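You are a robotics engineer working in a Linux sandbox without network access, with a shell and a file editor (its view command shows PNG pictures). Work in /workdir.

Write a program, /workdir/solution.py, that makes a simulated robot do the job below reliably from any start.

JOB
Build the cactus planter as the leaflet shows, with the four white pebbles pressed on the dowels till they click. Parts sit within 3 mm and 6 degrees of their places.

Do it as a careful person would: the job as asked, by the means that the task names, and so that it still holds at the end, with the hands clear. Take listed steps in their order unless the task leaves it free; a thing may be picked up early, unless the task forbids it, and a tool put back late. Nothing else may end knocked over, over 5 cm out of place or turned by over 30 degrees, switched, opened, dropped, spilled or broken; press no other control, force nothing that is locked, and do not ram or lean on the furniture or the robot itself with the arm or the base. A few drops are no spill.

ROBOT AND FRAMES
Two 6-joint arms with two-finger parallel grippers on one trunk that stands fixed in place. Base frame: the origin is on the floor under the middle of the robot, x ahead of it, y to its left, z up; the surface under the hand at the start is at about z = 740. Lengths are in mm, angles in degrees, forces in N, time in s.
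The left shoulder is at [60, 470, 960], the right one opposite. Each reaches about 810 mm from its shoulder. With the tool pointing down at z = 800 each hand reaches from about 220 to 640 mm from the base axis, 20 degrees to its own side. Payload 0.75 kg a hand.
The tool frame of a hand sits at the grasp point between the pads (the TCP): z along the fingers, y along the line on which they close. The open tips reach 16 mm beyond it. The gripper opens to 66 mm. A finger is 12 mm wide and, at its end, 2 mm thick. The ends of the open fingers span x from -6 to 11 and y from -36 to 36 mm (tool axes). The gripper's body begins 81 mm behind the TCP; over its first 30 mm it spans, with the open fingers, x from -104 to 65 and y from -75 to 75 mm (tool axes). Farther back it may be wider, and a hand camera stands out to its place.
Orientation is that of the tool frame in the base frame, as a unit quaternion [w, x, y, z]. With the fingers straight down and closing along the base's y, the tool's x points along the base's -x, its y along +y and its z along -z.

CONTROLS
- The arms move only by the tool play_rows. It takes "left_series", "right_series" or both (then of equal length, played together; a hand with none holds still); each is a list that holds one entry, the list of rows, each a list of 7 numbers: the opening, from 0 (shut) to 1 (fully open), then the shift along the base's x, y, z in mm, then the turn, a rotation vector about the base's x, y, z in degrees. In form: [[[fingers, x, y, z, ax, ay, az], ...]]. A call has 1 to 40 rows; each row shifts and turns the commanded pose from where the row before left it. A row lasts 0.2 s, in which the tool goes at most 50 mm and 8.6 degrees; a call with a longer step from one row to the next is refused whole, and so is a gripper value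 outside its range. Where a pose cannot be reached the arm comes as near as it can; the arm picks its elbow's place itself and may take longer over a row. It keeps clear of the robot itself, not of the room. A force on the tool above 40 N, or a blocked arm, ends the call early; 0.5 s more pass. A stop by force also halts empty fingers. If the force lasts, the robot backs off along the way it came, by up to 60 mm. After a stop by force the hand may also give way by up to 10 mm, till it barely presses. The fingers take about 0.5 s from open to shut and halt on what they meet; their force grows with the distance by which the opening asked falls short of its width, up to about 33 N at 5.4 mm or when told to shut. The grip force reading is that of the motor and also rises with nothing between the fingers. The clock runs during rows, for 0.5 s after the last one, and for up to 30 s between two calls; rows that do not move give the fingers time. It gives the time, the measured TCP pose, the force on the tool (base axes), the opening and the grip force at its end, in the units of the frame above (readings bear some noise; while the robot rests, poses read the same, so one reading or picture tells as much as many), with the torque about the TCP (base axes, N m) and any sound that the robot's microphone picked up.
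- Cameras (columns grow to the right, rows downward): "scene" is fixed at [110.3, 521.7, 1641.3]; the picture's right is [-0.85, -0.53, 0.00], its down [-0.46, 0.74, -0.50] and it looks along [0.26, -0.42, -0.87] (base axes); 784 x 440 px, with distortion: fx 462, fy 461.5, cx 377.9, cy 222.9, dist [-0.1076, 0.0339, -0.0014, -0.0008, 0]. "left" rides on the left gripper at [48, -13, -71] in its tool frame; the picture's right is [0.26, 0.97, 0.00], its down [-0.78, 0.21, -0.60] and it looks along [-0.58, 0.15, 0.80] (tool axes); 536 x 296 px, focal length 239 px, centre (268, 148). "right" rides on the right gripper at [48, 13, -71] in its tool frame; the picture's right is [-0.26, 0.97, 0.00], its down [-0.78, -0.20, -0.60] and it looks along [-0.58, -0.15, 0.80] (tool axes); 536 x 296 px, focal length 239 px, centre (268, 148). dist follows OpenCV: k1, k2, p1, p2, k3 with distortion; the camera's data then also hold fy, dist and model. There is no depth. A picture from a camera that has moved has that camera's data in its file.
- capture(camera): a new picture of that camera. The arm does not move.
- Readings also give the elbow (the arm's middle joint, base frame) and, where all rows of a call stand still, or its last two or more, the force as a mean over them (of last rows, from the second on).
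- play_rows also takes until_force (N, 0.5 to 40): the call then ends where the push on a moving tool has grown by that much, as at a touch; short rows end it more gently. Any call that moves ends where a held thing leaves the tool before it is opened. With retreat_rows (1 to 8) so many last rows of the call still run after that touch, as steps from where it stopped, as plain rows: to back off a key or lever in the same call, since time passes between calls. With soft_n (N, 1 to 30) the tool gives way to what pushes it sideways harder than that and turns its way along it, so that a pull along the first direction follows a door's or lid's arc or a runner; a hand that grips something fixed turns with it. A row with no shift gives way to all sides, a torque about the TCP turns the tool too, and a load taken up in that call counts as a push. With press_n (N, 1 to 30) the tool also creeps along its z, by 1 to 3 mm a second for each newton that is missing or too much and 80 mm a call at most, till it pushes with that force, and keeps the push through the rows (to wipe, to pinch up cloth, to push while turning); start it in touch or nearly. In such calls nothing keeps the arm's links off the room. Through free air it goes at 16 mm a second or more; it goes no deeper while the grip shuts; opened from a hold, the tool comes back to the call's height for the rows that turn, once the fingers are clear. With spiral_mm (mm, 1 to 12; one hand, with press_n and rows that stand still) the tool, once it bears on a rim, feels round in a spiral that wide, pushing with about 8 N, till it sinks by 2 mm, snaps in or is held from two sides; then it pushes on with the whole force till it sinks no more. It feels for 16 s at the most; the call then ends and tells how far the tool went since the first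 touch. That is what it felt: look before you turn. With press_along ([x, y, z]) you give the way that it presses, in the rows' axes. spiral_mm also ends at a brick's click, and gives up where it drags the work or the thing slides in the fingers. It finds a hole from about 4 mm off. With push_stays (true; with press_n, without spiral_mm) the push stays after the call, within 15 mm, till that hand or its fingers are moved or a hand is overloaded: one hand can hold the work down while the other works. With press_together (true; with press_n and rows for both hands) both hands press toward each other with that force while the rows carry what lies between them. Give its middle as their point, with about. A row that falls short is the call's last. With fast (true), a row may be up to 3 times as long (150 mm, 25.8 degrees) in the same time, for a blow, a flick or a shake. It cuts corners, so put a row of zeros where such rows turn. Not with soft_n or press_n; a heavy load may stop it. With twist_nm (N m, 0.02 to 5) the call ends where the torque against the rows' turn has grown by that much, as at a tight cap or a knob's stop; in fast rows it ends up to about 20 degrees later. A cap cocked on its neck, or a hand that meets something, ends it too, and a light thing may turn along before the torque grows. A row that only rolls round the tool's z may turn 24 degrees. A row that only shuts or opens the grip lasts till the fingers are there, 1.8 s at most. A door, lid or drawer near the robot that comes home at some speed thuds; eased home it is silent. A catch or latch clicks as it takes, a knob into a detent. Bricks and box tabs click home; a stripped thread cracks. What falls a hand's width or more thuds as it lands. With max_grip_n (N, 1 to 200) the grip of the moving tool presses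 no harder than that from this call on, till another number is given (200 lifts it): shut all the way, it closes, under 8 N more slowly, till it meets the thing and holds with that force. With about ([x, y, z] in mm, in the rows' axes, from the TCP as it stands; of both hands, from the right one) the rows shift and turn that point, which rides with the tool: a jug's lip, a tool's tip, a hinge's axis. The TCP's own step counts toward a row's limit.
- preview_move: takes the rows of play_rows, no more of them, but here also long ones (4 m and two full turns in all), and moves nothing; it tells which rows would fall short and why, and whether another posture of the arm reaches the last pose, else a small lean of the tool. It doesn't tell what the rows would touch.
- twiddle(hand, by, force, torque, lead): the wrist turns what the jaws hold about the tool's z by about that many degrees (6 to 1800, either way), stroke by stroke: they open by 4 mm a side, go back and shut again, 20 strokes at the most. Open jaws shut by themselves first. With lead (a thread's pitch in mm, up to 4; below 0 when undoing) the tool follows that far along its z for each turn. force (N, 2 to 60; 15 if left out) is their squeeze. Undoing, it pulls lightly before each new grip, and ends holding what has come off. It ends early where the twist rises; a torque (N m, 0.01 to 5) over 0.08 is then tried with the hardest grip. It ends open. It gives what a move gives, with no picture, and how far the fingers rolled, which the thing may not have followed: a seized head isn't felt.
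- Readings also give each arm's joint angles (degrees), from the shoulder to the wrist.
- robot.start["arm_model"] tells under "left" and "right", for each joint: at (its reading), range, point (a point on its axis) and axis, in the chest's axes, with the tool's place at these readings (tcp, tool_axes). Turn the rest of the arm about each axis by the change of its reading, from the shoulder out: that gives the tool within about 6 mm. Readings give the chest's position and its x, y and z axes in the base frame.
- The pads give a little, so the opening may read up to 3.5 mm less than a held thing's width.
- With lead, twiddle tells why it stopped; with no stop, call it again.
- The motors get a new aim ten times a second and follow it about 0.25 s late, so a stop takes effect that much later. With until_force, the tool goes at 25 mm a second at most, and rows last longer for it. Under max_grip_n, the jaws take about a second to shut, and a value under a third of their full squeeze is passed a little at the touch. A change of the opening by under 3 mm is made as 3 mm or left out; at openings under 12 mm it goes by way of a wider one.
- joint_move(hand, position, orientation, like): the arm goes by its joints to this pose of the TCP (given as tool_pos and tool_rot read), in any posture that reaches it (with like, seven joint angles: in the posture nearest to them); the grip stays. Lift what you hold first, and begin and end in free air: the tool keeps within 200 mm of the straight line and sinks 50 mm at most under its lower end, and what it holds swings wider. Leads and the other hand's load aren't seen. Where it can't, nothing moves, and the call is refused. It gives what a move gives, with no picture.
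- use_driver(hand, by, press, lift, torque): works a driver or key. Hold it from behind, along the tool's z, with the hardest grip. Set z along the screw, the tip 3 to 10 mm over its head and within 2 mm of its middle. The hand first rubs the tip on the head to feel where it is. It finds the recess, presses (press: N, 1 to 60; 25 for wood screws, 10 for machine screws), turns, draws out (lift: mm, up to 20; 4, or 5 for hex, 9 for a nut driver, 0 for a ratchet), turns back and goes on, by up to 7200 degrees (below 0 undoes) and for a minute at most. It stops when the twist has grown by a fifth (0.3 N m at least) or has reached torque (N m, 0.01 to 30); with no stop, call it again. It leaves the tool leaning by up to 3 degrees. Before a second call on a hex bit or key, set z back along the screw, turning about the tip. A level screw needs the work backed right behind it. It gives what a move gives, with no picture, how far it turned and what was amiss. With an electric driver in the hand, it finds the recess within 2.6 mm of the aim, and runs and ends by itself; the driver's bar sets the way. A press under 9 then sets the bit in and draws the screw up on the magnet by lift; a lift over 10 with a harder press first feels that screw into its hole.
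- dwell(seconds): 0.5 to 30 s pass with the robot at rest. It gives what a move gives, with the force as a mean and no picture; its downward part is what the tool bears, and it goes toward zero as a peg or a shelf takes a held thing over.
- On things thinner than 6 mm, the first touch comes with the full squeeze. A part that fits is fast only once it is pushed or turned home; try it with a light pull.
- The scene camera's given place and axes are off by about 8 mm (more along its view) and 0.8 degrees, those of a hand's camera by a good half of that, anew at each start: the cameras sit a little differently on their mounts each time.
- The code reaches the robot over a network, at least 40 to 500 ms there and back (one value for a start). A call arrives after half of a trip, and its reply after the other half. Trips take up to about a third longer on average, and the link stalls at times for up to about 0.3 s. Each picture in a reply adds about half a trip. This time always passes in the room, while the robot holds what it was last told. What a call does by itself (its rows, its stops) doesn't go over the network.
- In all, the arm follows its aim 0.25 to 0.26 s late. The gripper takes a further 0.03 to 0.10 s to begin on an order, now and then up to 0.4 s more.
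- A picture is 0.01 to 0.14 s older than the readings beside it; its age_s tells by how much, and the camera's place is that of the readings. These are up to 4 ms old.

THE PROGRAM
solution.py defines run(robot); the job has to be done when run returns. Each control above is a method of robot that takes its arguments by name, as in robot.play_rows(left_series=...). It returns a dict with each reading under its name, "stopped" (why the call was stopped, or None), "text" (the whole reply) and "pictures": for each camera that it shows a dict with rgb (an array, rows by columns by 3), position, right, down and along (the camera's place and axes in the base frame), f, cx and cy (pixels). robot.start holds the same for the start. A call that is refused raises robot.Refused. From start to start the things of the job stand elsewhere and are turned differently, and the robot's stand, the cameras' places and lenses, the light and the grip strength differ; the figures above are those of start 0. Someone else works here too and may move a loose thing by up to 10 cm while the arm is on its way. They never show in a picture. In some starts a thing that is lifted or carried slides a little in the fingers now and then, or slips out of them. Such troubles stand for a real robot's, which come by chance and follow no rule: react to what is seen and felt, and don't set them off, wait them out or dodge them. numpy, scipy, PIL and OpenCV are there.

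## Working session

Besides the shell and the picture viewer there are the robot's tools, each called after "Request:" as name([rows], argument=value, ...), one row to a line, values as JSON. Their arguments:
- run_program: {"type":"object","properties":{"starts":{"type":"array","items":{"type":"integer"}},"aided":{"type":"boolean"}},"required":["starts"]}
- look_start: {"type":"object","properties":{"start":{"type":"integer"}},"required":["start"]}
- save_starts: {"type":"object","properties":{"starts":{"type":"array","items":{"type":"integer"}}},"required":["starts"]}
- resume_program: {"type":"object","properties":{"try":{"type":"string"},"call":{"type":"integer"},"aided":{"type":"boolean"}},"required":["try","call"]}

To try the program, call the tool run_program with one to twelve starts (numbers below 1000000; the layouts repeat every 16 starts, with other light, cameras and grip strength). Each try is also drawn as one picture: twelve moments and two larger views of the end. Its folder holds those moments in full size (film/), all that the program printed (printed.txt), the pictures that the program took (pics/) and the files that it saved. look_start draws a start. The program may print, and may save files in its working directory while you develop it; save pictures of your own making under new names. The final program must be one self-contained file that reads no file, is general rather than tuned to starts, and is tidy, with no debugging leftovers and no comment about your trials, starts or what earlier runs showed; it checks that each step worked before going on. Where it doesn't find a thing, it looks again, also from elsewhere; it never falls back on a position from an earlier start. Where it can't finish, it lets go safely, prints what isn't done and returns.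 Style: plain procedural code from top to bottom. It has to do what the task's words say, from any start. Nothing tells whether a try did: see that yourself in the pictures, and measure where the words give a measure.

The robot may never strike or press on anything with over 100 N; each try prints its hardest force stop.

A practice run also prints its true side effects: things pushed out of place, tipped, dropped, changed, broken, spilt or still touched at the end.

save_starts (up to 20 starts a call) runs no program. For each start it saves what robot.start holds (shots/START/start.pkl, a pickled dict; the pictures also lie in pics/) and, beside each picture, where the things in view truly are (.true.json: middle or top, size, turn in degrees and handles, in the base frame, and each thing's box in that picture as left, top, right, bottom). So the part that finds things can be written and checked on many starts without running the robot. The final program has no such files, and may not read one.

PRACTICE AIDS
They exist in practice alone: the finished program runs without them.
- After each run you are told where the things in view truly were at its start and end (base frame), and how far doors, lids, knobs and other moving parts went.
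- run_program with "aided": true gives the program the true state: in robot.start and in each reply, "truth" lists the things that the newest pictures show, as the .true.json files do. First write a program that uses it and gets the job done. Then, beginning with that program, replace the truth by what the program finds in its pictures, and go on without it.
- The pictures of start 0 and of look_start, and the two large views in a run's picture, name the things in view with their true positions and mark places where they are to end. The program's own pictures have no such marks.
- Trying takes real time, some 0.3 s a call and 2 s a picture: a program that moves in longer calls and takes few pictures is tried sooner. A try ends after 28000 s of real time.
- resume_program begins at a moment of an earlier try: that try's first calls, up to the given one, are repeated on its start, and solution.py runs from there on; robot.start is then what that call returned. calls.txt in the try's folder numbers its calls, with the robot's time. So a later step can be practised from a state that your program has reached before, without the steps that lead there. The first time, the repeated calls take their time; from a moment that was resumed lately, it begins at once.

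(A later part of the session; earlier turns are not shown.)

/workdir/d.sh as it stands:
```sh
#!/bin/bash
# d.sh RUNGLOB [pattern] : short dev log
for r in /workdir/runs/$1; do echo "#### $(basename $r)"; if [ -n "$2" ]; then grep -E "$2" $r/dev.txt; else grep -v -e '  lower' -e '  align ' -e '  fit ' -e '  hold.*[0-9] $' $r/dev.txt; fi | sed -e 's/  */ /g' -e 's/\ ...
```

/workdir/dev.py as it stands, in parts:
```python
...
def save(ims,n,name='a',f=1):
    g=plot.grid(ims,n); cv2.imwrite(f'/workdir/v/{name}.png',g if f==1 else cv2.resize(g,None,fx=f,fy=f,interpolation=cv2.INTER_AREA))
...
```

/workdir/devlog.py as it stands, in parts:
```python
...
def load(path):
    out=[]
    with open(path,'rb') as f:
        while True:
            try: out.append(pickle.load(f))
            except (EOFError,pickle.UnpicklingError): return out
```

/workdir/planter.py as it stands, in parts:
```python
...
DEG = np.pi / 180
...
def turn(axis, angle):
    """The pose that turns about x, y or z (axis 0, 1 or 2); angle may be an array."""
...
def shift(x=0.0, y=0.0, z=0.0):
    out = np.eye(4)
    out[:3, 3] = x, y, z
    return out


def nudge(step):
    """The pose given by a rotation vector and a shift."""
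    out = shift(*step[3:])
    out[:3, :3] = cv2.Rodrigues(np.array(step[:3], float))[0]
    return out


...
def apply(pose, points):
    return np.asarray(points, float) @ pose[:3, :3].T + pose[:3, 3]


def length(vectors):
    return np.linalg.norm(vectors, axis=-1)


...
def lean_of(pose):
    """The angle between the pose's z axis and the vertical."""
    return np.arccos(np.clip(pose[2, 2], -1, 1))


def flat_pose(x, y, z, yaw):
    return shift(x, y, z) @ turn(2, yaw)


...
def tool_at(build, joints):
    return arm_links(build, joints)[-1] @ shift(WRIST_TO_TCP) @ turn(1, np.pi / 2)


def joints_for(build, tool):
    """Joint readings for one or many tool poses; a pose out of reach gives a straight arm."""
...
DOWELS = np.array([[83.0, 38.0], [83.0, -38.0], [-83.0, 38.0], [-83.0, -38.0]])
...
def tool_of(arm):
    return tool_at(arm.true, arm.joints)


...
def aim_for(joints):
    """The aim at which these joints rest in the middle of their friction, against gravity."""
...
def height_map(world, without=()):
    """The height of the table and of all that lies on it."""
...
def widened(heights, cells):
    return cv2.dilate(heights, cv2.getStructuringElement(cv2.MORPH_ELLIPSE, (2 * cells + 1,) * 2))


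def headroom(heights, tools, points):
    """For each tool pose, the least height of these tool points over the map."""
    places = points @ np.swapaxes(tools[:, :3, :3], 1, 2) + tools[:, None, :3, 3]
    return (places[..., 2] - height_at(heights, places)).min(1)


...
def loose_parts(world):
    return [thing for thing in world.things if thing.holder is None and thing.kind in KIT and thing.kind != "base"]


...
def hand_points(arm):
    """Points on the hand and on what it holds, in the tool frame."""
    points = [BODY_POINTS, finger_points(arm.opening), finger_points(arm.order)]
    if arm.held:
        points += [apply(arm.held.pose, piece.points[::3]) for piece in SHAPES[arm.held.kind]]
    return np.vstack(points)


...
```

Request:
run_program(starts=[35,40,42,43,46,38], aided=true)

```text
start 35: the program ran to its end; ended at 754 s after 389 calls; force stops 0; side effects: none; picture: runs/024_start35/film.png
truly, at the start (base frame, mm): planter base middle [553.0, 133.0, 774.0], turned 166.0 degrees; long slat middle [460.0, 261.0, 754.0], turned 0.0 degrees; long slat middle [460.0, 313.0, 754.0], turned 0.0 degrees; long slat middle [460.0, 417.0, 754.0], turned 0.0 degrees; long slat middle [460.0, 469.0, 754.0], turned 0.0 degrees; short slat middle [396.0, 365.0, 754.0], turned 0.0 degrees; short slat middle [308.0, 280.0, 746.0], turned 88.0 degrees; gravel bed middle [479.0, -144.0, 774.0], turned -85.0 degrees; round pebble cactus middle [372.0, -231.0, 765.0], turned -140.0 degrees; tall pebble cactus middle [588.0, -312.0, 775.0], turned -55.0 degrees; flat pebble cactus middle [581.0, -10.0, 771.0], turned -79.0 degrees; pebble finial middle [374.0, 126.0, 750.0], turned -24.0 degrees; pebble finial middle [499.0, 25.0,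 750.0], turned 33.0 degrees; pebble finial middle [347.0, 193.0, 750.0], turned -152.0 degrees; pebble finial middle [319.0, -8.0, 750.0], turned -165.0 degrees; slat board middle [460.0, 365.0, 744.0], turned -90.0 degrees
truly, at the end (base frame, mm): planter base middle [417.0, 87.0, 774.0], turned -137.0 degrees; long slat middle [460.0, 261.0, 754.0], turned 0.0 degrees; long slat middle [460.0, 313.0, 754.0], turned 0.0 degrees; long slat middle [460.0, 417.0, 754.0], turned 0.0 degrees; long slat middle [460.0, 469.0, 754.0], turned 0.0 degrees; short slat middle [396.0, 365.0, 754.0], turned 0.0 degrees; short slat middle [308.0, 280.0, 746.0], turned 88.0 degrees; gravel bed middle [479.0, -144.0, 774.0], turned -85.0 degrees; round pebble cactus middle [372.0, -231.0, 765.0], turned -140.0 degrees; tall pebble cactus middle [588.0, -312.0, 775.0], turned -55.0 degrees; flat pebble cactus middle [581.0, -10.0, 771.0], turned -79.0 degrees; pebble finial middle [330.0, 58.0, 807.0], turned -47.0 degrees; pebble finial middle [504.0, 115.0, 806.0], turned 19.0 degrees; pebble finial middle [382.0, 3.0, 807.0], turned -137.0 degrees; pebble finial middle [452.0, 171.0, 807.0], turned -93.0 degrees; slat board middle [460.0, 365.0, 744.0], turned -90.0 degrees
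trouble 261 a pebble did not click
trouble 389 a pebble did not click
undone 1 cpu 49

start 40: the program ran to its end; ended at 802 s after 452 calls; force stops 0; side effects: none; picture: runs/024_start40/film.png
truly, at the start (base frame, mm): planter base middle [560.0, -17.0, 774.0], turned -73.0 degrees; long slat middle [482.0, 158.0, 754.0], turned 8.0 degrees; long slat middle [475.0, 209.0, 754.0], turned 8.0 degrees; long slat middle [460.0, 312.0, 754.0], turned 8.0 degrees; long slat middle [453.0, 364.0, 754.0], turned 8.0 degrees; short slat middle [374.0, 55.0, 746.0], turned -26.0 degrees; short slat middle [484.0, 510.0, 746.0], turned -151.0 degrees; gravel bed middle [457.0, -275.0, 774.0], turned -90.0 degrees; round pebble cactus middle [563.0, -342.0, 773.0], turned -7.0 degrees; tall pebble cactus middle [337.0, -361.0, 775.0], turned -113.0 degrees; flat pebble cactus middle [592.0, -277.0, 771.0], turned -126.0 degrees; pebble finial middle [364.0, -23.0, 750.0], turned -42.0 degrees; pebble finial middle [621.0, -174.0, 750.0], turned 74.0 degrees; pebble finial middle [377.0, -506.0, 750.0], turned -91.0 degrees; pebble finial middle [446.0, -464.0, 750.0], turned -45.0 degrees; slat board middle [467.0, 261.0, 744.0], turned -82.0 degrees
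truly, at the end (base frame, mm): planter base middle [396.0, -1.0, 774.0], turned -113.0 degrees; long slat middle [482.0, 158.0, 754.0], turned 8.0 degrees; long slat middle [475.0, 209.0, 754.0], turned 8.0 degrees; long slat middle [460.0, 312.0, 754.0], turned 8.0 degrees; long slat middle [453.0, 364.0, 754.0], turned 8.0 degrees; short slat middle [321.0, 182.0, 746.0], turned -81.0 degrees; short slat middle [484.0, 510.0, 746.0], turned -151.0 degrees; gravel bed middle [457.0, -275.0, 774.0], turned -90.0 degrees; round pebble cactus middle [563.0, -342.0, 773.0], turned -7.0 degrees; flat pebble cactus middle [592.0, -277.0, 771.0], turned -126.0 degrees; pebble finial middle [394.0, 90.0, 807.0], turned 111.0 degrees; pebble finial middle [464.0, 61.0, 807.0], turned 75.0 degrees; pebble finial middle [399.0, -92.0, 807.0], turned 37.0 degrees; slat board middle [467.0, 261.0, 744.0], turned -82.0 degrees; leaflet middle [788.0, -37.0, 873.0], turned -83.0 degrees; cactus board middle [460.0, -275.0, 753.0], turned -90.0 degrees
undone 0 cpu 55

start 42: the program ran to its end; ended at 1310 s after 684 calls; force stops 0; side effects: none; picture: runs/024_start42/film.png
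truly, at the start (base frame, mm): planter base middle [522.0, -24.0, 774.0], turned -91.0 degrees; long slat middle [469.0, 135.0, 754.0], turned 0.0 degrees; long slat middle [463.0, 223.0, 754.0], turned 173.0 degrees; long slat middle [471.0, 291.0, 754.0], turned 0.0 degrees; long slat middle [439.0, 358.0, 754.0], turned -167.0 degrees; short slat middle [394.0, 67.0, 746.0], turned 167.0 degrees; short slat middle [638.0, 110.0, 746.0], turned 83.0 degrees; gravel bed middle [483.0, -282.0, 774.0], turned -95.0 degrees; round pebble cactus middle [566.0, -435.0, 765.0], turned 179.0 degrees; tall pebble cactus middle [330.0, -342.0, 775.0], turned 16.0 degrees; flat pebble cactus middle [300.0, -258.0, 771.0], turned 36.0 degrees; pebble finial middle [628.0, -70.0, 750.0], turned 140.0 degrees; pebble finial middle [342.0, -72.0, 750.0], turned -11.0 degrees; pebble finial middle [534.0, -147.0, 751.0], turned 9.0 degrees; pebble finial middle [435.0, -10.0, 750.0], turned 178.0 degrees; slat board middle [470.0, 239.0, 744.0], turned -90.0 degrees
truly, at the end (base frame, mm): planter base middle [407.0, 3.0, 774.0], turned -106.0 degrees; long slat middle [469.0, 137.0, 754.0], turned -1.0 degrees; long slat middle [463.0, 225.0, 754.0], turned 173.0 degrees; long slat middle [471.0, 293.0, 754.0], turned -1.0 degrees; long slat middle [440.0, 359.0, 754.0], turned -168.0 degrees; short slat middle [444.0, 425.0, 746.0], turned -168.0 degrees; short slat middle [638.0, 110.0, 746.0], turned 83.0 degrees; gravel bed middle [483.0, -282.0, 774.0], turned -95.0 degrees; round pebble cactus middle [566.0, -435.0, 765.0], turned 179.0 degrees; tall pebble cactus middle [330.0, -342.0, 775.0], turned 16.0 degrees; flat pebble cactus middle [300.0, -258.0, 771.0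], turned 36.0 degrees; pebble finial middle [466.0, 73.0, 807.0], turned -176.0 degrees; pebble finial middle [348.0, -66.0, 807.0], turned -170.0 degrees; pebble finial middle [393.0, 94.0, 807.0], turned -140.0 degrees; pebble finial middle [421.0, -87.0, 807.0], turned -129.0 degrees; slat board middle [470.0, 241.0, 744.0], turned -91.0 degrees
undone 0 cpu 100

start 43: the program ran to its end; ended at 853 s after 462 calls; force stops 0; side effects: none; picture: runs/024_start43/film.png
truly, at the start (base frame, mm): planter base middle [562.0, -104.0, 774.0], turned 0.0 degrees; long slat middle [447.0, 68.0, 754.0], turned -2.0 degrees; long slat middle [448.0, 120.0, 754.0], turned -2.0 degrees; long slat middle [452.0, 224.0, 754.0], turned -2.0 degrees; long slat middle [454.0, 276.0, 754.0], turned -2.0 degrees; short slat middle [654.0, 82.0, 746.0], turned 114.0 degrees; short slat middle [425.0, -163.0, 746.0], turned -98.0 degrees; gravel bed middle [462.0, -317.0, 774.0], turned -94.0 degrees; round pebble cactus middle [382.0, -539.0, 765.0], turned 4.0 degrees; tall pebble cactus middle [418.0, -12.0, 775.0], turned 97.0 degrees; flat pebble cactus middle [292.0, -346.0, 771.0], turned 175.0 degrees; pebble finial middle [606.0, -295.0, 750.0], turned 60.0 degrees; pebble finial middle [351.0, -30.0, 750.0], turned -143.0 degrees; pebble finial middle [296.0, -402.0, 750.0], turned -176.0 degrees; pebble finial middle [626.0, -518.0, 750.0], turned -69.0 degrees; cactus board middle [439.0, -364.0, 753.0], turned -86.0 degrees
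truly, at the end (base frame, mm): planter base middle [422.0, -149.0, 774.0], turned 1.0 degrees; long slat middle [447.0, 68.0, 754.0], turned -2.0 degrees; long slat middle [448.0, 120.0, 754.0], turned -2.0 degrees; long slat middle [452.0, 224.0, 754.0], turned -2.0 degrees; long slat middle [454.0, 276.0, 754.0], turned -2.0 degrees; short slat middle [654.0, 82.0, 746.0], turned 114.0 degrees; short slat middle [369.0, -308.0, 754.0], turned -58.0 degrees; gravel bed middle [462.0, -317.0, 774.0], turned -94.0 degrees; round pebble cactus middle [382.0, -539.0, 765.0], turned 4.0 degrees; tall pebble cactus middle [418.0, -12.0, 775.0], turned 97.0 degrees; flat pebble cactus middle [292.0, -346.0, 771.0], turned 175.0 degrees; pebble finial middle [339.0, -113.0, 807.0], turned 154.0 degrees; pebble finial middle [340.0, -188.0, 807.0], turned -44.0 degrees; pebble finial middle [504.0, -109.0, 806.0], turned 124.0 degrees; pebble finial middle [506.0, -185.0, 807.0], turned 97.0 degrees; cactus board middle [439.0, -364.0, 753.0], turned -86.0 degrees
trouble 234 the pebble is not where it was
trouble 462 a pebble did not click
undone 1 cpu 65

start 46: the program ran to its end; ended at 573 s after 329 calls; force stops 0; side effects: none; picture: runs/024_start46/film.png
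truly, at the start (base frame, mm): planter base middle [415.0, -73.0, 774.0], turned 171.0 degrees; long slat middle [410.0, 111.0, 754.0], turned 0.0 degrees; long slat middle [410.0, 163.0, 754.0], turned 0.0 degrees; long slat middle [410.0, 267.0, 754.0], turned 0.0 degrees; long slat middle [359.0, 317.0, 754.0], turned 179.0 degrees; short slat middle [343.0, 29.0, 746.0], turned -175.0 degrees; short slat middle [371.0, 397.0, 746.0], turned 177.0 degrees; gravel bed middle [410.0, -329.0, 774.0], turned -95.0 degrees; round pebble cactus middle [335.0, -198.0, 765.0], turned 142.0 degrees; tall pebble cactus middle [566.0, -46.0, 775.0], turned 132.0 degrees; flat pebble cactus middle [521.0, -457.0, 771.0], turned -180.0 degrees; pebble finial middle [423.0, -522.0, 750.0], turned 93.0 degrees; pebble finial middle [326.0, -387.0, 758.0], turned 84.0 degrees; pebble finial middle [270.0, -142.0, 750.0], turned -15.0 degrees; pebble finial middle [332.0, -253.0, 758.0], turned -21.0 degrees; slat board middle [410.0, 215.0, 744.0], turned -90.0 degrees
truly, at the end (base frame, mm): planter base middle [417.0, -74.0, 774.0], turned 171.0 degrees; long slat middle [410.0, 111.0, 754.0], turned 0.0 degrees; long slat middle [410.0, 163.0, 754.0], turned 0.0 degrees; long slat middle [410.0, 267.0, 754.0], turned 0.0 degrees; long slat middle [359.0, 317.0, 754.0], turned 179.0 degrees; short slat middle [343.0, 29.0, 746.0], turned -175.0 degrees; short slat middle [371.0, 397.0, 746.0], turned 177.0 degrees; gravel bed middle [412.0, -329.0, 774.0], turned -95.0 degrees; round pebble cactus middle [335.0, -198.0, 765.0], turned 142.0 degrees; tall pebble cactus middle [566.0, -46.0, 775.0], turned 132.0 degrees; flat pebble cactus middle [521.0, -457.0, 771.0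], turned -180.0 degrees; pebble finial middle [493.0, -124.0, 807.0], turned -83.0 degrees; pebble finial middle [505.0, -49.0, 807.0], turned -154.0 degrees; pebble finial middle [329.0, -98.0, 807.0], turned -52.0 degrees; pebble finial middle [341.0, -23.0, 807.0], turned -165.0 degrees; cactus board middle [413.0, -330.0, 753.0], turned -95.0 degrees
trouble 171 the pebble is not where it was
undone 0 cpu 42

start 38: the program ran to its end; ended at 876 s after 474 calls; force stops 0; side effects: planter tall on the floor; picture: runs/024_start38/film.png
truly, at the start (base frame, mm): planter base middle [572.0, 7.0, 774.0], turned 30.0 degrees; long slat middle [379.0, 67.0, 751.0], turned -58.0 degrees; long slat middle [448.0, 210.0, 754.0], turned 1.0 degrees; long slat middle [446.0, 314.0, 754.0], turned 1.0 degrees; long slat middle [446.0, 366.0, 754.0], turned 1.0 degrees; short slat middle [319.0, 306.0, 753.0], turned 75.0 degrees; short slat middle [667.0, 195.0, 746.0], turned -52.0 degrees; gravel bed middle [457.0, -275.0, 774.0], turned -90.0 degrees; round pebble cactus middle [591.0, -204.0, 765.0], turned -164.0 degrees; tall pebble cactus middle [293.0, -242.0, 775.0], turned -49.0 degrees; flat pebble cactus middle [574.0, -118.0, 771.0], turned -156.0 degrees; pebble finial middle [344.0, -232.0, 751.0], turned 129.0 degrees; pebble finial middle [426.0, -64.0, 750.0], turned -166.0 degrees; pebble finial middle [320.0, -160.0, 750.0], turned 18.0 degrees; pebble finial middle [308.0, -84.0, 750.0], turned -102.0 degrees; slat board middle [447.0, 262.0, 744.0], turned -89.0 degrees
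truly, at the end (base frame, mm): planter base middle [367.0, -18.0, 774.0], turned -61.0 degrees; long slat middle [583.0, -444.0, 746.0], turned -133.0 degrees; long slat middle [448.0, 210.0, 754.0], turned 1.0 degrees; long slat middle [446.0, 314.0, 754.0], turned 1.0 degrees; long slat middle [446.0, 366.0, 754.0], turned 1.0 degrees; short slat middle [319.0, 306.0, 753.0], turned 75.0 degrees; short slat middle [667.0, 195.0, 746.0], turned -52.0 degrees; gravel bed middle [458.0, -274.0, 774.0], turned -90.0 degrees; round pebble cactus middle [591.0, -204.0, 765.0], turned -164.0 degrees; tall pebble cactus middle [388.0, -258.0, 10.0], turned -116.0 degrees; flat pebble cactus middle [574.0, -118.0, 771.0], turned -156.0 degrees; pebble finial middle [360.0, 73.0, 807.0], turned 43.0 degrees; pebble finial middle [442.0, -72.0, 807.0], turned -180.0 degrees; pebble finial middle [374.0, -109.0, 807.0], turned -39.0 degrees; pebble finial middle [294.0, 36.0, 807.0], turned -144.0 degrees; slat board middle [447.0, 262.0, 744.0], turned -89.0 degrees
undone 0 cpu 56
```

```bash
cd /workdir && ./d.sh '024*' 'site|dragged|move part| > |wiggle|TROUBLE|SLID|no way|survey|Error|HEARD t' | grep -v -e gripped -e PRESSED | sed 's/pebble true-mine//'
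```

```text
#### 024_start35
survey 64 doubted [] missing []
site [410. 90.] 46.03 10.63 stay 28.99 ['pebble']
move part pebble
site [410. 90.] 46.04 8.63 stay 28.99 []
dragged [-0.11 0.17 -2.72 6.87 -6.76 0.1]
 > aligned 141  [0.3 -0.1 0.1] z 821.0 tilt 0 /0 dyaw 15 
 > SEATED 149  [0.5 -0.3 2.] z 809.0 tilt 0 /0 dyaw 15 
 > aligned 190  [0.8 -0.5 -0.3] z 820.0 tilt 1 /0 dyaw 45 
 > SEATED 197  [-0. -0.6 2.] z 809.0 tilt 0 /0 dyaw 46 
 > aligned 237  [0.9 -0. 0.7] z 823.0 tilt 1 /0 dyaw 29 
 > SEATED 245  [0.6 0.1 2.] z 809.0 tilt 0 /0 dyaw 29 
TROUBLE 261 a pebble did not click
survey 323 doubted [] missing []
 > aligned 364  [0.1 -0.5 0.6] z 822.0 tilt 0 /0 dyaw 35 
 > SEATED 373  [-0.3 -1.1 2.] z 809.0 tilt 0 /0 dyaw 35 
TROUBLE 389 a pebble did not click
#### 024_start38
survey 64 doubted [] missing []
site [365. 15.] -90.65 14.5 stay 85.85 ['long slat', 'pebble', 'pebble']
move part long slat
site [380. 0.] -105.64 12.33 stay 84.34 ['pebble', 'pebble']
move part pebble
site [395. -15.] -90.65 10.92 stay 85.09 []
dragged [-0.01 0.18 -65.1 15.62 101.39 -0.31]
site [365. 15.] -95.75 10.42 stay 25.57 ['pebble']
move part pebble
site [365. 15.] -95.76 9.07 stay 26.12 []
dragged [-0.05 0.12 -72.81 21.43 107.69 0.01]
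site [410. -45.] 131.43 10.36 stay 19.37 []
dragged [-0.14 -0.13 27.57 41.5 -30.15 0.06]
site [395. -30.] 113.99 8.92 stay 11.15 []
dragged [-0.05 -0.06 28.45 45.23 -22.56 0.09]
site [395. -30.] 112.44 8.49 stay 19.55 []
dragged [-0.07 -0.09 6.34 20.69 20.3 -0.14]
 > aligned 279  [-0.9 -0.8 -0.4] z 819.0 tilt 4 /5 dyaw 32 
 wiggle 5.19 [-0.48 -0.92 -5.19]
 > SEATED 288  [-0.1 -0.9 2.] z 809.0 tilt 0 /0 dyaw 32 
 > aligned 332  [-0.9 -1.3 0.4] z 822.0 tilt 5 /5 dyaw 20 
 > SEATED 343  [0.3 1.5 2.] z 809.0 tilt 0 /0 dyaw 22 
 > aligned 391  [-0.2 -2. 0.4] z 820.0 tilt 6 /5 dyaw -72 
 wiggle 6.62 [-0.55 -1.41 -6.62]
 > SEATED 400  [-0.4 0.1 2.] z 809.0 tilt 0 /0 dyaw -53 
HEARD thud
 > aligned 451  [-1.2 -1. 0.5] z 821.0 tilt 7 /5 dyaw -51 
 > SEATED 460  [-0.6 -0.3 2.] z 809.0 tilt 0 /0 dyaw -46 
#### 024_start40
survey 64 doubted [] missing []
site [380. -30.] -73.15 11.7 stay 85.98 ['short slat', 'pebble']
move part short slat
site [380. -30.] -73.15 9.7 stay 85.98 ['pebble']
move part pebble
site [380. -30.] -73.14 7.89 stay 87.14 []
dragged [0.03 0.08 -33.27 36.17 41.17 0.07]
site [365. -30.] -91.41 8.07 stay 14.33 []
dragged [0.03 -0.02 -19.53 -5.55 34.64 -0.31]
site [365. 0.] -95.94 7.57 stay 11.28 []
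dragged [0.07 0.06 -16.81 -4.12 32.3 0.51]
 > aligned 205  [0.1 -0.9 -0.6] z 820.0 tilt 1 /1 dyaw 64 
 > SEATED 213  [-0.6 0. 2.] z 809.0 tilt 0 /0 dyaw 64 
 > aligned 255  [1. -0.7 -0.7] z 819.0 tilt 1 /1 dyaw -45 
 > SEATED 263  [0.6 0.7 2.] z 809.0 tilt 0 /0 dyaw -45 
 hold 143.27 0.58 0.84 SLID
 > aligned 304  [-3.8 2.7 -0.9] z 820.0 tilt 13 /1 dyaw 73 
 wiggle 9.6 [-0.67 -1.06 -9.6]
 wiggle 9.59 [-2.02 -4.02 -9.59]
 > FAILED 309  [-4.5 1.8 -0.9] z 818.0 tilt 16 /1 dyaw 71 
 > aligned 320  [-3.1 1.7 -0.9] z 819.0 tilt 15 /1 dyaw 71 
 wiggle 9.31 [-1.62 -1.5 -9.31]
 wiggle 9.02 [-2.1 -3.87 -9.02]
 > FAILED 324  [-5. 2.1 -0.7] z 818.0 tilt 17 /1 dyaw 70 
 hold 144.65 0.6 0.82 SLID
 > aligned 372  [0.3 2.5 -1.9] z 818.0 tilt 1 /1 dyaw 84 
 wiggle 3.65 [0.36 0.23 -3.65]
 wiggle 3.18 [-0.64 0.37 -3.18]
 wiggle 3.74 [-1.5 0.66 -3.74]
 hold 99.88 0.15 0.71 SLID
 > SEATED 386  [0.4 2.2 5.] z 812.0 tilt 16 /0 dyaw 90 
 > aligned 428  [0.4 2.8 -0.1] z 816.0 tilt 1 /1 dyaw 87 
 wiggle 6.26 [-0.13 -0.51 -6.26]
 > SEATED 438  [-0.2 -0.6 2.] z 809.0 tilt 0 /0 dyaw 82 
#### 024_start42
survey 64 doubted [] missing []
site [365. 0.] -91.02 14.91 stay 48.48 ['short slat', 'pebble', 'pebble']
move part short slat
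site [365. 0.] -91.03 12.89 stay 48.47 ['pebble', 'pebble']
move part pebble
site [365. 0.] -91.02 10.89 stay 48.47 ['pebble']
move part pebble
site [365. -15.] -91.03 9.27 stay 49.69 []
dragged [-0.04 -0.02 -25.52 23.53 36.92 -0.25]
site [365. 0.] -86.55 9.56 stay 12.96 []
dragged [-0.02 0.04 -20.01 -2.67 37.91 -0.03]
 > aligned 217  [0.7 0.1 -0.7] z 820.0 tilt 1 /1 dyaw 42 
 wiggle 6.01 [-0.32 -1.09 -6.01]
 wiggle 5.71 [-0.31 -1.36 -5.71]
 > SEATED 227  [-0.1 0.3 2.] z 809.0 tilt 0 /0 dyaw 41 
 > aligned 270  [0.3 0.7 -0.5] z 820.0 tilt 1 /1 dyaw -83 
 > SEATED 279  [-0.5 -0.5 2.] z 809.0 tilt 0 /0 dyaw -83 
 hold 137.24 0.61 0.86 SLID
 > aligned 321  [0.1 1.7 0.] z 820.0 tilt 5 /1 dyaw -40 
 wiggle 9.05 [-0.49 -0.61 -9.05]
 > SEATED 332  [-0.8 0.4 2.] z 809.0 tilt 0 /0 dyaw -40 
move part pebble
move part pebble
move part pebble
move part pebble
move part pebble
move part pebble
move part pebble
move part pebble
move part pebble
 > aligned 661  [-0.8 -0.4 1.] z 821.0 tilt 1 /1 dyaw -19 
 wiggle 4.06 [-1.66 1.79 -4.06]
 > SEATED 670  [-0.8 -1.2 1.9] z 809.0 tilt 0 /0 dyaw -19 
#### 024_start43
survey 64 doubted [] missing []
site [410. -150.] 179.77 19.6 stay 41.7 ['short slat']
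move part short slat
 hold 416.55 0.3 0.98 SLID
site [410. -150.] 179.78 17.6 stay 41.67 []
dragged [0.13 0.03 -0.69 -6.79 -0.21 0.32]
 > aligned 143  [-1.4 -0.2 -0.9] z 820.0 tilt 1 /0 dyaw 63 
 wiggle 7.75 [-0.72 -1.75 -7.75]
 wiggle 7.65 [-1.23 -3.4 -7.65]
 > FAILED 148  [-0.7 -0. -0.6] z 817.0 tilt 3 /1 dyaw 63 
 > aligned 159  [-1.2 -0.3 0.1] z 822.0 tilt 3 /0 dyaw 63 
 wiggle 5.72 [0.12 -1.82 -5.72]
 wiggle 5.19 [0.36 -0.92 -5.19]
 > SEATED 169  [-0.2 0.6 2.] z 809.0 tilt 0 /0 dyaw 62 
 hold 127.72 0.31 0.89 SLID
 > aligned 207  [-1.4 0.6 0.2] z 821.0 tilt 1 /0 dyaw 31 
 > SEATED 216  [-0. 0.1 2.] z 809.0 tilt 0 /0 dyaw 31 
TROUBLE 234 the pebble is not where it was
survey 296 doubted [] missing []
 > aligned 324  [-2.2 0.3 -0.6] z 821.0 tilt 1 /1 dyaw -69 
 wiggle 6.09 [-0.06 -0.24 -6.09]
 > SEATED 334  [-1. -0.4 2.] z 809.0 tilt 0 /0 dyaw -69 
move part pebble
move part pebble
 > aligned 436  [-0.7 -0.4 1.4] z 822.0 tilt 0 /0 dyaw 36 
 wiggle 4.49 [0.04 0.12 -4.49]
 > SEATED 446  [-0. -1. 2.] z 809.0 tilt 0 /0 dyaw 34 
TROUBLE 462 a pebble did not click
#### 024_start46
survey 64 doubted [] missing []
 > aligned 89  [1.1 0.5 1.6] z 823.0 tilt 3 /0 dyaw -14 
 > SEATED 99  [-1.1 0.2 2.] z 809.0 tilt 0 /0 dyaw -13 
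 > aligned 138  [1. 0.3 -1.9] z 821.0 tilt 4 /0 dyaw -20 
 > SEATED 150  [-0.3 0.7 2.] z 809.0 tilt 0 /0 dyaw -22 
TROUBLE 171 the pebble is not where it was
survey 233 doubted [] missing []
 > aligned 258  [0.6 0.1 1.6] z 823.0 tilt 0 /1 dyaw 81 
 wiggle 6.29 [-1.9 -1.39 -6.29]
 > SEATED 267  [-0.1 0.8 1.9] z 809.0 tilt 0 /0 dyaw 81 
 hold 107.89 0.16 0.89 SLID
 > aligned 307  [0.7 1.2 -0.2] z 821.0 tilt 5 /1 dyaw -87 
 wiggle 6.17 [-1. -1.53 -6.17]
 > SEATED 316  [-0.9 0.3 2.] z 809.0 tilt 0 /0 dyaw -89 
```

```bash
cd /workdir && grep -h -E 'HEARD|touch|push|TROUB' runs/024_start35/dev.txt | sed 's/  */ /g' | tr '\n' '|'; echo; grep -h -E 'HEARD|touch|push|TROUB' runs/024_start43/dev.txt | tail -8| sed 's/  */ /g' | tr '\n' '|'; echo; python - <<'E'
import devlog
for s in (35,43):
    L=devlog.load(f'runs/024_start{s}/log.pkl'); print([(i,n,r['heard']) for i,(n,kw,r,t) in enumerate(L) if 'heard' in r])
L=devlog.load(f'runs/024_start38/log.pkl'); last=None
for i,(n,kw,r,t) in enumerate(L):
    c=[(t['centre'],t['tilt']) for t in r.get('truth',[]) if 'tall' in t['name']]
    if c and c!=last: print(i,n,c,r.get('right_tool_pos')); last=c
E
./d.sh 024_start38 'state|take|grip|recog' | tail -12;  ./d.sh 024_start42 'move part|take|grip|recog' | tail -42 | head -30
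```

```text
 touch [-0.67 0.85 0.71] tilt 0.0| push [-0.87 0.88 0.98] [-3.6 3.3 14. ]|HEARD snap| push [-0.53 0.7 2. ] [-4.1 2.7 20.9]| touch [-1.25 1.86 0.83] tilt 0.0| push [-1.74 2.47 1.43] [-1.1 0.5 14.5]|HEARD snap| push [-1.87 1.62 2.11] [-2.5 4.7 20. ]| touch [-0.28 0.51 0.17] tilt -7.0| push [-1.78 -0.64 1.29] [ 1.3 -1.2 11.7]| push [-2.06 -0.9 1.64] [ 1.5 -3. 20.3]| push [-1.36 -1.14 3.84] [ 3.2 -6.6 23.3]| push [-1.4 -1.21 3.87] [-3.4 1.9 27.6]| push [-1.54 -1.19 4.05] [-0.9 -1.3 36.5]|TROUBLE 261 a pebble did not click| touch [-0.8 0.1 3. ] tilt -7.0|HEARD snap| push [-1.23 1.5 2.98] [-2.3 3.6 17. ]| touch [-0.83 0.9 0.14] tilt -7.0| push [-0.77 -0.79 1.18] [ 1.2 -0.1 12. ]| push [-0.57 -1.46 3.84] [ 0.1 0.1 17.2]| push [-0.48 -1.54 3.84] [-2.6 -0.3 20.2]| push [-0.64 -1.58 4. ] [ 4.1 -3.8 28.8]| push [-0.7 -1.61 4.15] [ 2.7 -2.8 36.1]|TROUBLE 389 a pebble did not click|
 push [-1.14 -0.32 2.06] [-1.6 -1.5 21. ]| touch [-0.15 -1.39 -0.08] tilt 7.0| push [ 1.03 -2.26 1.29] [-3.7 -2.1 11.2]| push [ 1.88 -1.83 3.66] [ 2.1 0.9 16.4]| push [ 1.92 -1.94 3.62] [-2.8 -3.9 21.2]| push [ 1.9 -1.98 3.77] [-0.5 -2.3 26.9]| push [ 1.83 -2.02 3.86] [-1.2 -3.3 32.6]|TROUBLE 462 a pebble did not click|
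[(160, 'play_rows', 'snap'), (209, 'play_rows', 'snap'), (335, 'play_rows', 'snap')]
[(179, 'play_rows', 'snap'), (226, 'play_rows', 'snap'), (347, 'play_rows', 'snap')]
0 start [([293.0, -242.0, 775.0], 0)] [278.2, -76.8, 1073.5]
416 play_rows [([140.0, -304.0, 291.0], 156)] [326.4, -215.9, 810.1]
417 capture [([215.0, -267.0, 75.0], 154)] None
418 play_rows [([388.0, -258.0, 10.0], 91)] [328.2, -221.2, 812.1]
 recognise pebble 0.68 [392.93 -259.07 757.93] 0.03
take pebble right cost 0.14
 grip 22.7 of 23.4 tilt 7.0 joints [36.96 27.03 115.35 -15.79 32.56 65.97]
 > gripped 375 pebble true-mine [0.3 1.1 -0.1] z 759.0 tilt 2 /2 dyaw -74 
=== state 400 t 754.4
=== state 415 t 776.9
 recognise pebble 0.75 [346.55 -232.53 749.91] 0.04
take pebble right cost 3.11
 grip 22.7 of 23.6 tilt -14.0 joints [37.8 31.98 107.54 5.69 49.36 35.37]
 > gripped 438 pebble true-mine [0.2 -1.4 0.3] z 751.0 tilt 1 /4 dyaw -52 
=== state 460 t 846.4
=== state 474 t 875.6
 > gripped 428 pebble true-mine [-1.4 -0.2 -0.5] z 759.0 tilt 90 /92 dyaw 2 
 recognise pebble 0.79 [402.18 -231.79 757.94] 179.93
 recognise pebble 0.81 [402.28 -231.87 757.96] 179.89
move part pebble
take pebble right cost 6.09
 grip 23.4 of 23.6 tilt 35.0 joints [50.16 36.1 106.12 -45.24 51.32 130.16]
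 > gripped 460 pebble true-mine [-0.6 0.2 0.1] z 758.0 tilt 179 /179 dyaw 53 
 recognise pebble 0.65 [347.82 -448.74 750.93] 92.73
 recognise pebble 0.64 [347.88 -448.78 750.82] 89.56
move part pebble
take pebble right cost 4.76
 grip 23.7 of 23.6 tilt -28.0 joints [-5.01 31.04 115.74 14.98 58.53 20.73]
 > gripped 492 pebble true-mine [-1.4 0.6 1.] z 752.0 tilt 90 /91 dyaw 2 
 recognise pebble 0.74 [310.15 64.95 749.84] 179.89
 recognise pebble 0.76 [309.93 65.18 749.97] 179.92
move part pebble
take pebble left cost 5.26
 grip 22.6 of 23.4 tilt 35.0 joints [71.01 46.42 84.54 -35.29 61.11 123.06]
 > gripped 524 pebble true-mine [-0.4 1. 0.3] z 750.0 tilt 180 /180 dyaw 88 
 recognise pebble 0.66 [348.73 433.67 751.94] 89.99
 recognise pebble 0.75 [349.14 433.81 751.83] 89.23
move part pebble
take pebble left cost 4.63
 grip 23.1 of 23.6 tilt -28.0 joints [-5.92 30.03 118. 24.48 54.7 22.05]
 > gripped 554 pebble true-mine [1.4 -1.1 -0.2] z 751.0 tilt 90 /89 dyaw -2 
 recognise pebble 0.71 [316.67 423.87 750.] 179.91
 recognise pebble 0.69 [316.69 423.83 750.02] 179.89
move part pebble
take pebble left cost 6.22
 grip 23.3 of 23.6 tilt -35.0 joints [-7.1 31.05 121.53 28.47 57.01 17.97]
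```

```bash
cd /workdir && grep -h -E 'HEARD snap|touch|did not' runs/024*/dev.txt | sed 's/  */ /g' | tr '\n' ' ' | sed 's/touch/\n/g' | awk '{print}' | cut -c1-70 | paste - - | column -t -s$'\t'; python - <<'E'
from dev import *
w=pickle.load(open('runs/024_start38/state_415.pkl','rb')); arm=w.arms['right']
print([(t.kind,t.pose[:3,3],lean_of(t.pose)/DEG) for t in loose_parts(w) if t.kind in('tall cactus','pebble')])
L=devlog.load('runs/024_start38/log.pkl'); rows=np.array(L[416][1]['right_series'][0]); print(len(rows))
T=tool_at(arm.stated,arm.aim); H=height_map(w); P=hand_points(arm); 
for r in rows:
    T=shift(*r[1:4])@shift(*T[:3,3])@nudge(np.r_[r[4:]*DEG,0,0,0])@shift(*-T[:3,3])@T; q=joints_for(arm.stated,T); q=q-(aim_for(q)-q); X=tool_at(arm.true,q)
    print(X[:3,3].round(),X[:3,2],'room %.0f %.0f'%(headroom(H,X[None],P)[0],headroom(widened(H,4),X[None],P)[0]),r[0])
print(L[416][2].get('right_tool_pos'),tool_of(arm)[:3,3])
E
```

```text
[('tall cactus', array([ 293.91, -243.12,  783.22]), np.float64(0.04074567553102852)), ('pebble', array([ 345.83, -233.99,  749.94]), np.float64(0.020700637543685868))]
13
[293.  36. 880.] [ 0.11  0.07 -0.99] room 47 47 1.0
[309.  14. 876.] [ 0.1   0.06 -0.99] room 75 45 1.0
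[325. -16. 871.] [ 0.09  0.05 -0.99] room 98 98 1.0
[338. -47. 866.] [ 0.08  0.04 -1.  ] room 93 93 1.0
[348. -80. 860.] [ 0.07  0.03 -1.  ] room 83 52 1.0
[ 354. -113.  855.] [ 0.05  0.02 -1.  ] room 56 22 1.0
[ 356. -147.  849.] [ 0.04  0.02 -1.  ] room 80 58 1.0
[ 355. -181.  843.] [ 0.03  0.01 -1.  ] room 79 79 1.0
[ 350. -215.  837.] [ 0.01  0.01 -1.  ] room 72 62 1.0
[ 346. -233.  825.] [ 0.01  0.01 -1.  ] room 50 50 1.0
[ 340. -233.  800.] [-0.02 -0.01 -1.  ] room 25 25 1.0
[ 340. -233.  800.] [-0.02 -0.01 -1.  ] room 25 25 1.0
[ 343. -233.  802.] [-0.01 -0.01 -1.  ] room 27 27 1.0
[326.4, -215.9, 810.1] [282.75  48.5  875.89]bash: column: command not found
```

```bash
cd /workdir && grep -h -E 'HEARD snap|touch|did not' runs/024*/dev.txt | sed 's/  */ /g' | tr '\n' ' ' | sed 's/touch/\n/g; s/HEARD//g; s/TROUBLE//g; s/a pebble did//g' | paste - - -; python - <<'E'
from dev import *
L=devlog.load('runs/024_start38/log.pkl')
print([i for i,(n,kw,r,t) in enumerate(L) if any('tall' in t['name'] for t in r.get('truth',[]))][-30:])
print([(i,r['heard']) for i,(n,kw,r,t) in enumerate(L) if 'heard' in r])
print([(i,n,r.get('time')) for i,(n,kw,r,t) in enumerate(L) if 412<i<420]); print(L[416][2]['right_joint angles'],L[416][2]['right_elbow'])
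ims=[p['rgb'][...,::-1] for i in (366,369,402,417,419,421) for p in L[i][2]['pictures'].values()]
ims+=[p['rgb'][...,::-1] for i in range(360,376) for p in L[i][2]['pictures'].values()][-2:]
save(ims[:6],3)
E
```

```text
 	 [-0.67 0.85 0.71] tilt 0.0  snap  	 [-1.25 1.86 0.83] tilt 0.0  snap  
 [-0.28 0.51 0.17] tilt -7.0  261  not click  	 [-0.8 0.1 3. ] tilt -7.0  snap  	 [-0.83 0.9 0.14] tilt -7.0  389  not click  
 [-0.57 -0.88 -0.54] tilt 0.0  snap  	 [-0.62 -1.34 -0.27] tilt 0.0  snap  	 [-1.22 -1.49 -0.39] tilt -7.0  snap  
 [ 0.16 -0.13 -0.09] tilt 0.0  snap  	 [-0.6 -0.74 0.27] tilt 0.0  snap  	 [-1.05 -1.29 0.64] tilt 0.0  snap  
 [-0.31 0.35 -5.08] tilt 0.0  snap  	 [-1.62 1.06 -1.28] tilt -7.0  snap  	 [-0.86 -1.54 0.16] tilt 0.0  snap  
 [-0.21 -0.57 -0.05] tilt 0.0  snap  	 [-0.29 0.64 0.05] tilt -7.0  snap  	 [-0.73 0.87 1.06] tilt 0.0  snap  
 [-0.44 -0.79 0.04] tilt 0.0  snap  	 [-0.49 -0.37 0.25] tilt 0.0  snap  	 [-0.84 -0.38 0.73] tilt 0.0  snap  
 [-0.15 -1.39 -0.08] tilt 7.0  462  not click  	 [-1.22 -0.9 0.04] tilt 0.0  snap  	 [-0.72 -1.39 0.08] tilt 0.0  snap  
 [-0.69 -0.98 -1.31] tilt -14.0  snap  	 [-0.79 -0.65 0.16] tilt 0.0  snap 	
[445, 446, 447, 448, 449, 450, 451, 452, 453, 454, 455, 456, 457, 458, 459, 460, 461, 462, 463, 464, 465, 466, 467, 468, 469, 470, 471, 472, 473, 474]
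[(300, 'snap'), (356, 'snap'), (413, 'snap'), (418, 'thud'), (472, 'snap')]
[(413, 'play_rows', 773.3), (414, 'play_rows', 774.6), (415, 'play_rows', 776.9), (416, 'play_rows', 780.6), (417, 'capture', None), (418, 'play_rows', 785.0), (419, 'capture', None)]
[42.8, 19.1, 0.0, 116.5, 2.3, 43.4, -77.5] [173.0, -364.9, 1224.0]
```

View /workdir/v/a.png

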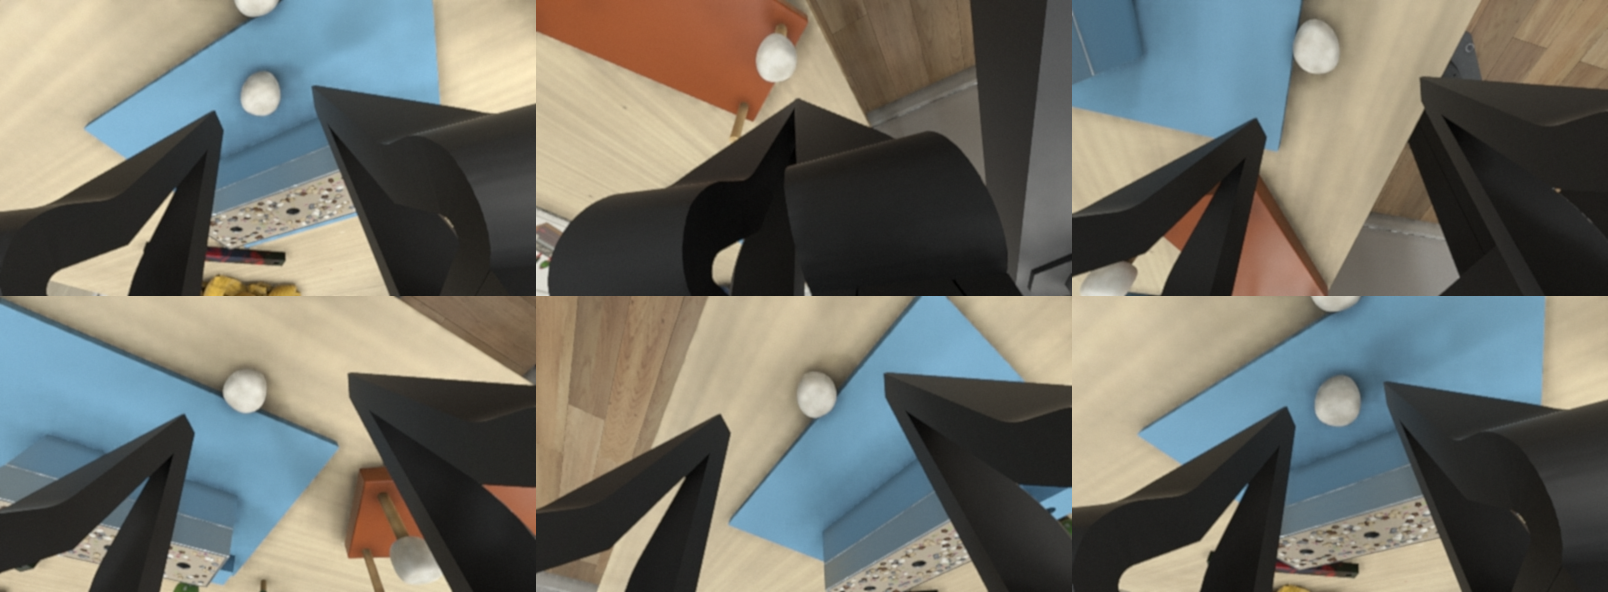

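```bash
cd /workdir && cat > dragfit.py <<'E'
from dev import *
D=[]
for run in sorted(glob.glob('runs/02[34]_*')):
    L=devlog.load(run+'/log.pkl'); B=None
    for i,(n,kw,r,t) in enumerate(L):
        b=[t for t in r.get('truth',[]) if t['name']=='planter base']
        if n=='play_rows' and B:
            h='left' if 'left_series' in kw else 'right'; rows=np.array(kw[h+'_series'][0])
            if 5<r[h+'_gripper_width']<9 and len(rows)>5 and rows[0,0]==0:
                nb=b or next(x for x in ([t for t in l[2].get('truth',[]) if t['name']=='planter base'] for l in L[i:]) if x)
                p0=np.array(L[i-1][2][h+'_tool_pos'])[:2]; P=flat_pose(*B['centre'][:2],0,B['yaw']*DEG); k=length(apply(P,np.c_[DOWELS,np.zeros(4)])[:,:2]-p0).argmin()
                D.append((run[-7:],B,nb[0],k,rows))
        if b: B=b[0]
def sim(B,k,rows,rho,tau):
    yaw=B['yaw']*DEG
    for row in rows:
        u=row[1:3]; r=turn(2,yaw)[:2,:2]@DOWELS[k]; ws=row[6]*DEG+np.linspace(-.15,.15,601)
        v=u-ws[:,None]*np.array([-r[1],r[0]]); lever=(rho**2*ws-(r[0]*v[:,1]-r[1]*v[:,0]))/np.sqrt((v**2).sum(1)+rho**2*ws**2+1e-9)
        ok=abs(lever)<=tau+1; yaw+=ws[ok][abs(ws[ok]-row[6]*DEG).argmin()] if ok.any() else ws[abs(lever).argmin()]
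    return yaw/DEG
best=[]
for rho in (50,60,70,80,95,110):
    print(rho,end=': ')
    for tau in (0,15,25,35,45,55):
        e=np.array([(sim(B,k,rows,rho,tau)-E['yaw']+180)%360-180 for _,B,E,k,rows in D]); print('%.1f'%np.sqrt((e**2).mean()),end=' '); best.append((np.sqrt((e**2).mean()),rho,tau))
    print()
_,rho,tau=min(best)
for n,B,E,k,rows in D: print(n,k,'move',rows[:,1:3].sum(0).round(),'hand spin %.0f'%rows[:,6].sum(),'got %.0f'%((E['yaw']-B['yaw']+180)%360-180),'sim %.0f free %.0f'%(sim(B,k,rows,rho,tau)-B['yaw'],sim(B,k,rows,rho,0)-B['yaw']))
E
python dragfit.py
```

```text
50: 12.8 10.3 9.1 8.6 8.9 10.0 
60: 11.0 8.4 7.3 6.9 7.5 9.0 
70: 9.1 6.6 5.5 5.3 6.2 8.0 
80: 7.5 4.8 3.8 3.8 5.1 7.2 
95: 6.0 3.1 1.9 2.6 4.4 6.6 
110: 6.0 3.5 2.7 3.3 4.8 6.7 
start36 1 move [-137. -118.] hand spin 30 got 34 sim 30 free 31
start35 1 move [-158. -139.] hand spin 60 got 57 sim 56 free 50
start38 3 move [-87. -24.] hand spin 60 got -6 sim -9 free -15
start38 3 move [-46.  29.] hand spin 61 got -13 sim -12 free -16
start38 3 move [-88.  72.] hand spin -61 got -32 sim -35 free -30
start38 3 move [ 0. 42.] hand spin -45 got -16 sim -15 free -14
start38 1 move [-61. -49.] hand spin -31 got -24 sim -26 free -21
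start40 1 move [-181.   -6.] hand spin -1 got -33 sim -35 free -44
start40 0 move [-36.  35.] hand spin 15 got -5 sim -6 free -10
start40 0 move [-10.  30.] hand spin 15 got -1 sim 0 free -2
start42 1 move [-153.   14.] hand spin -0 got -26 sim -26 free -35
start42 0 move [10. 54.] hand spin 31 got 10 sim 8 free 3
start43 3 move [-148.  -39.] hand spin 0 got -1 sim -0 free -5
```

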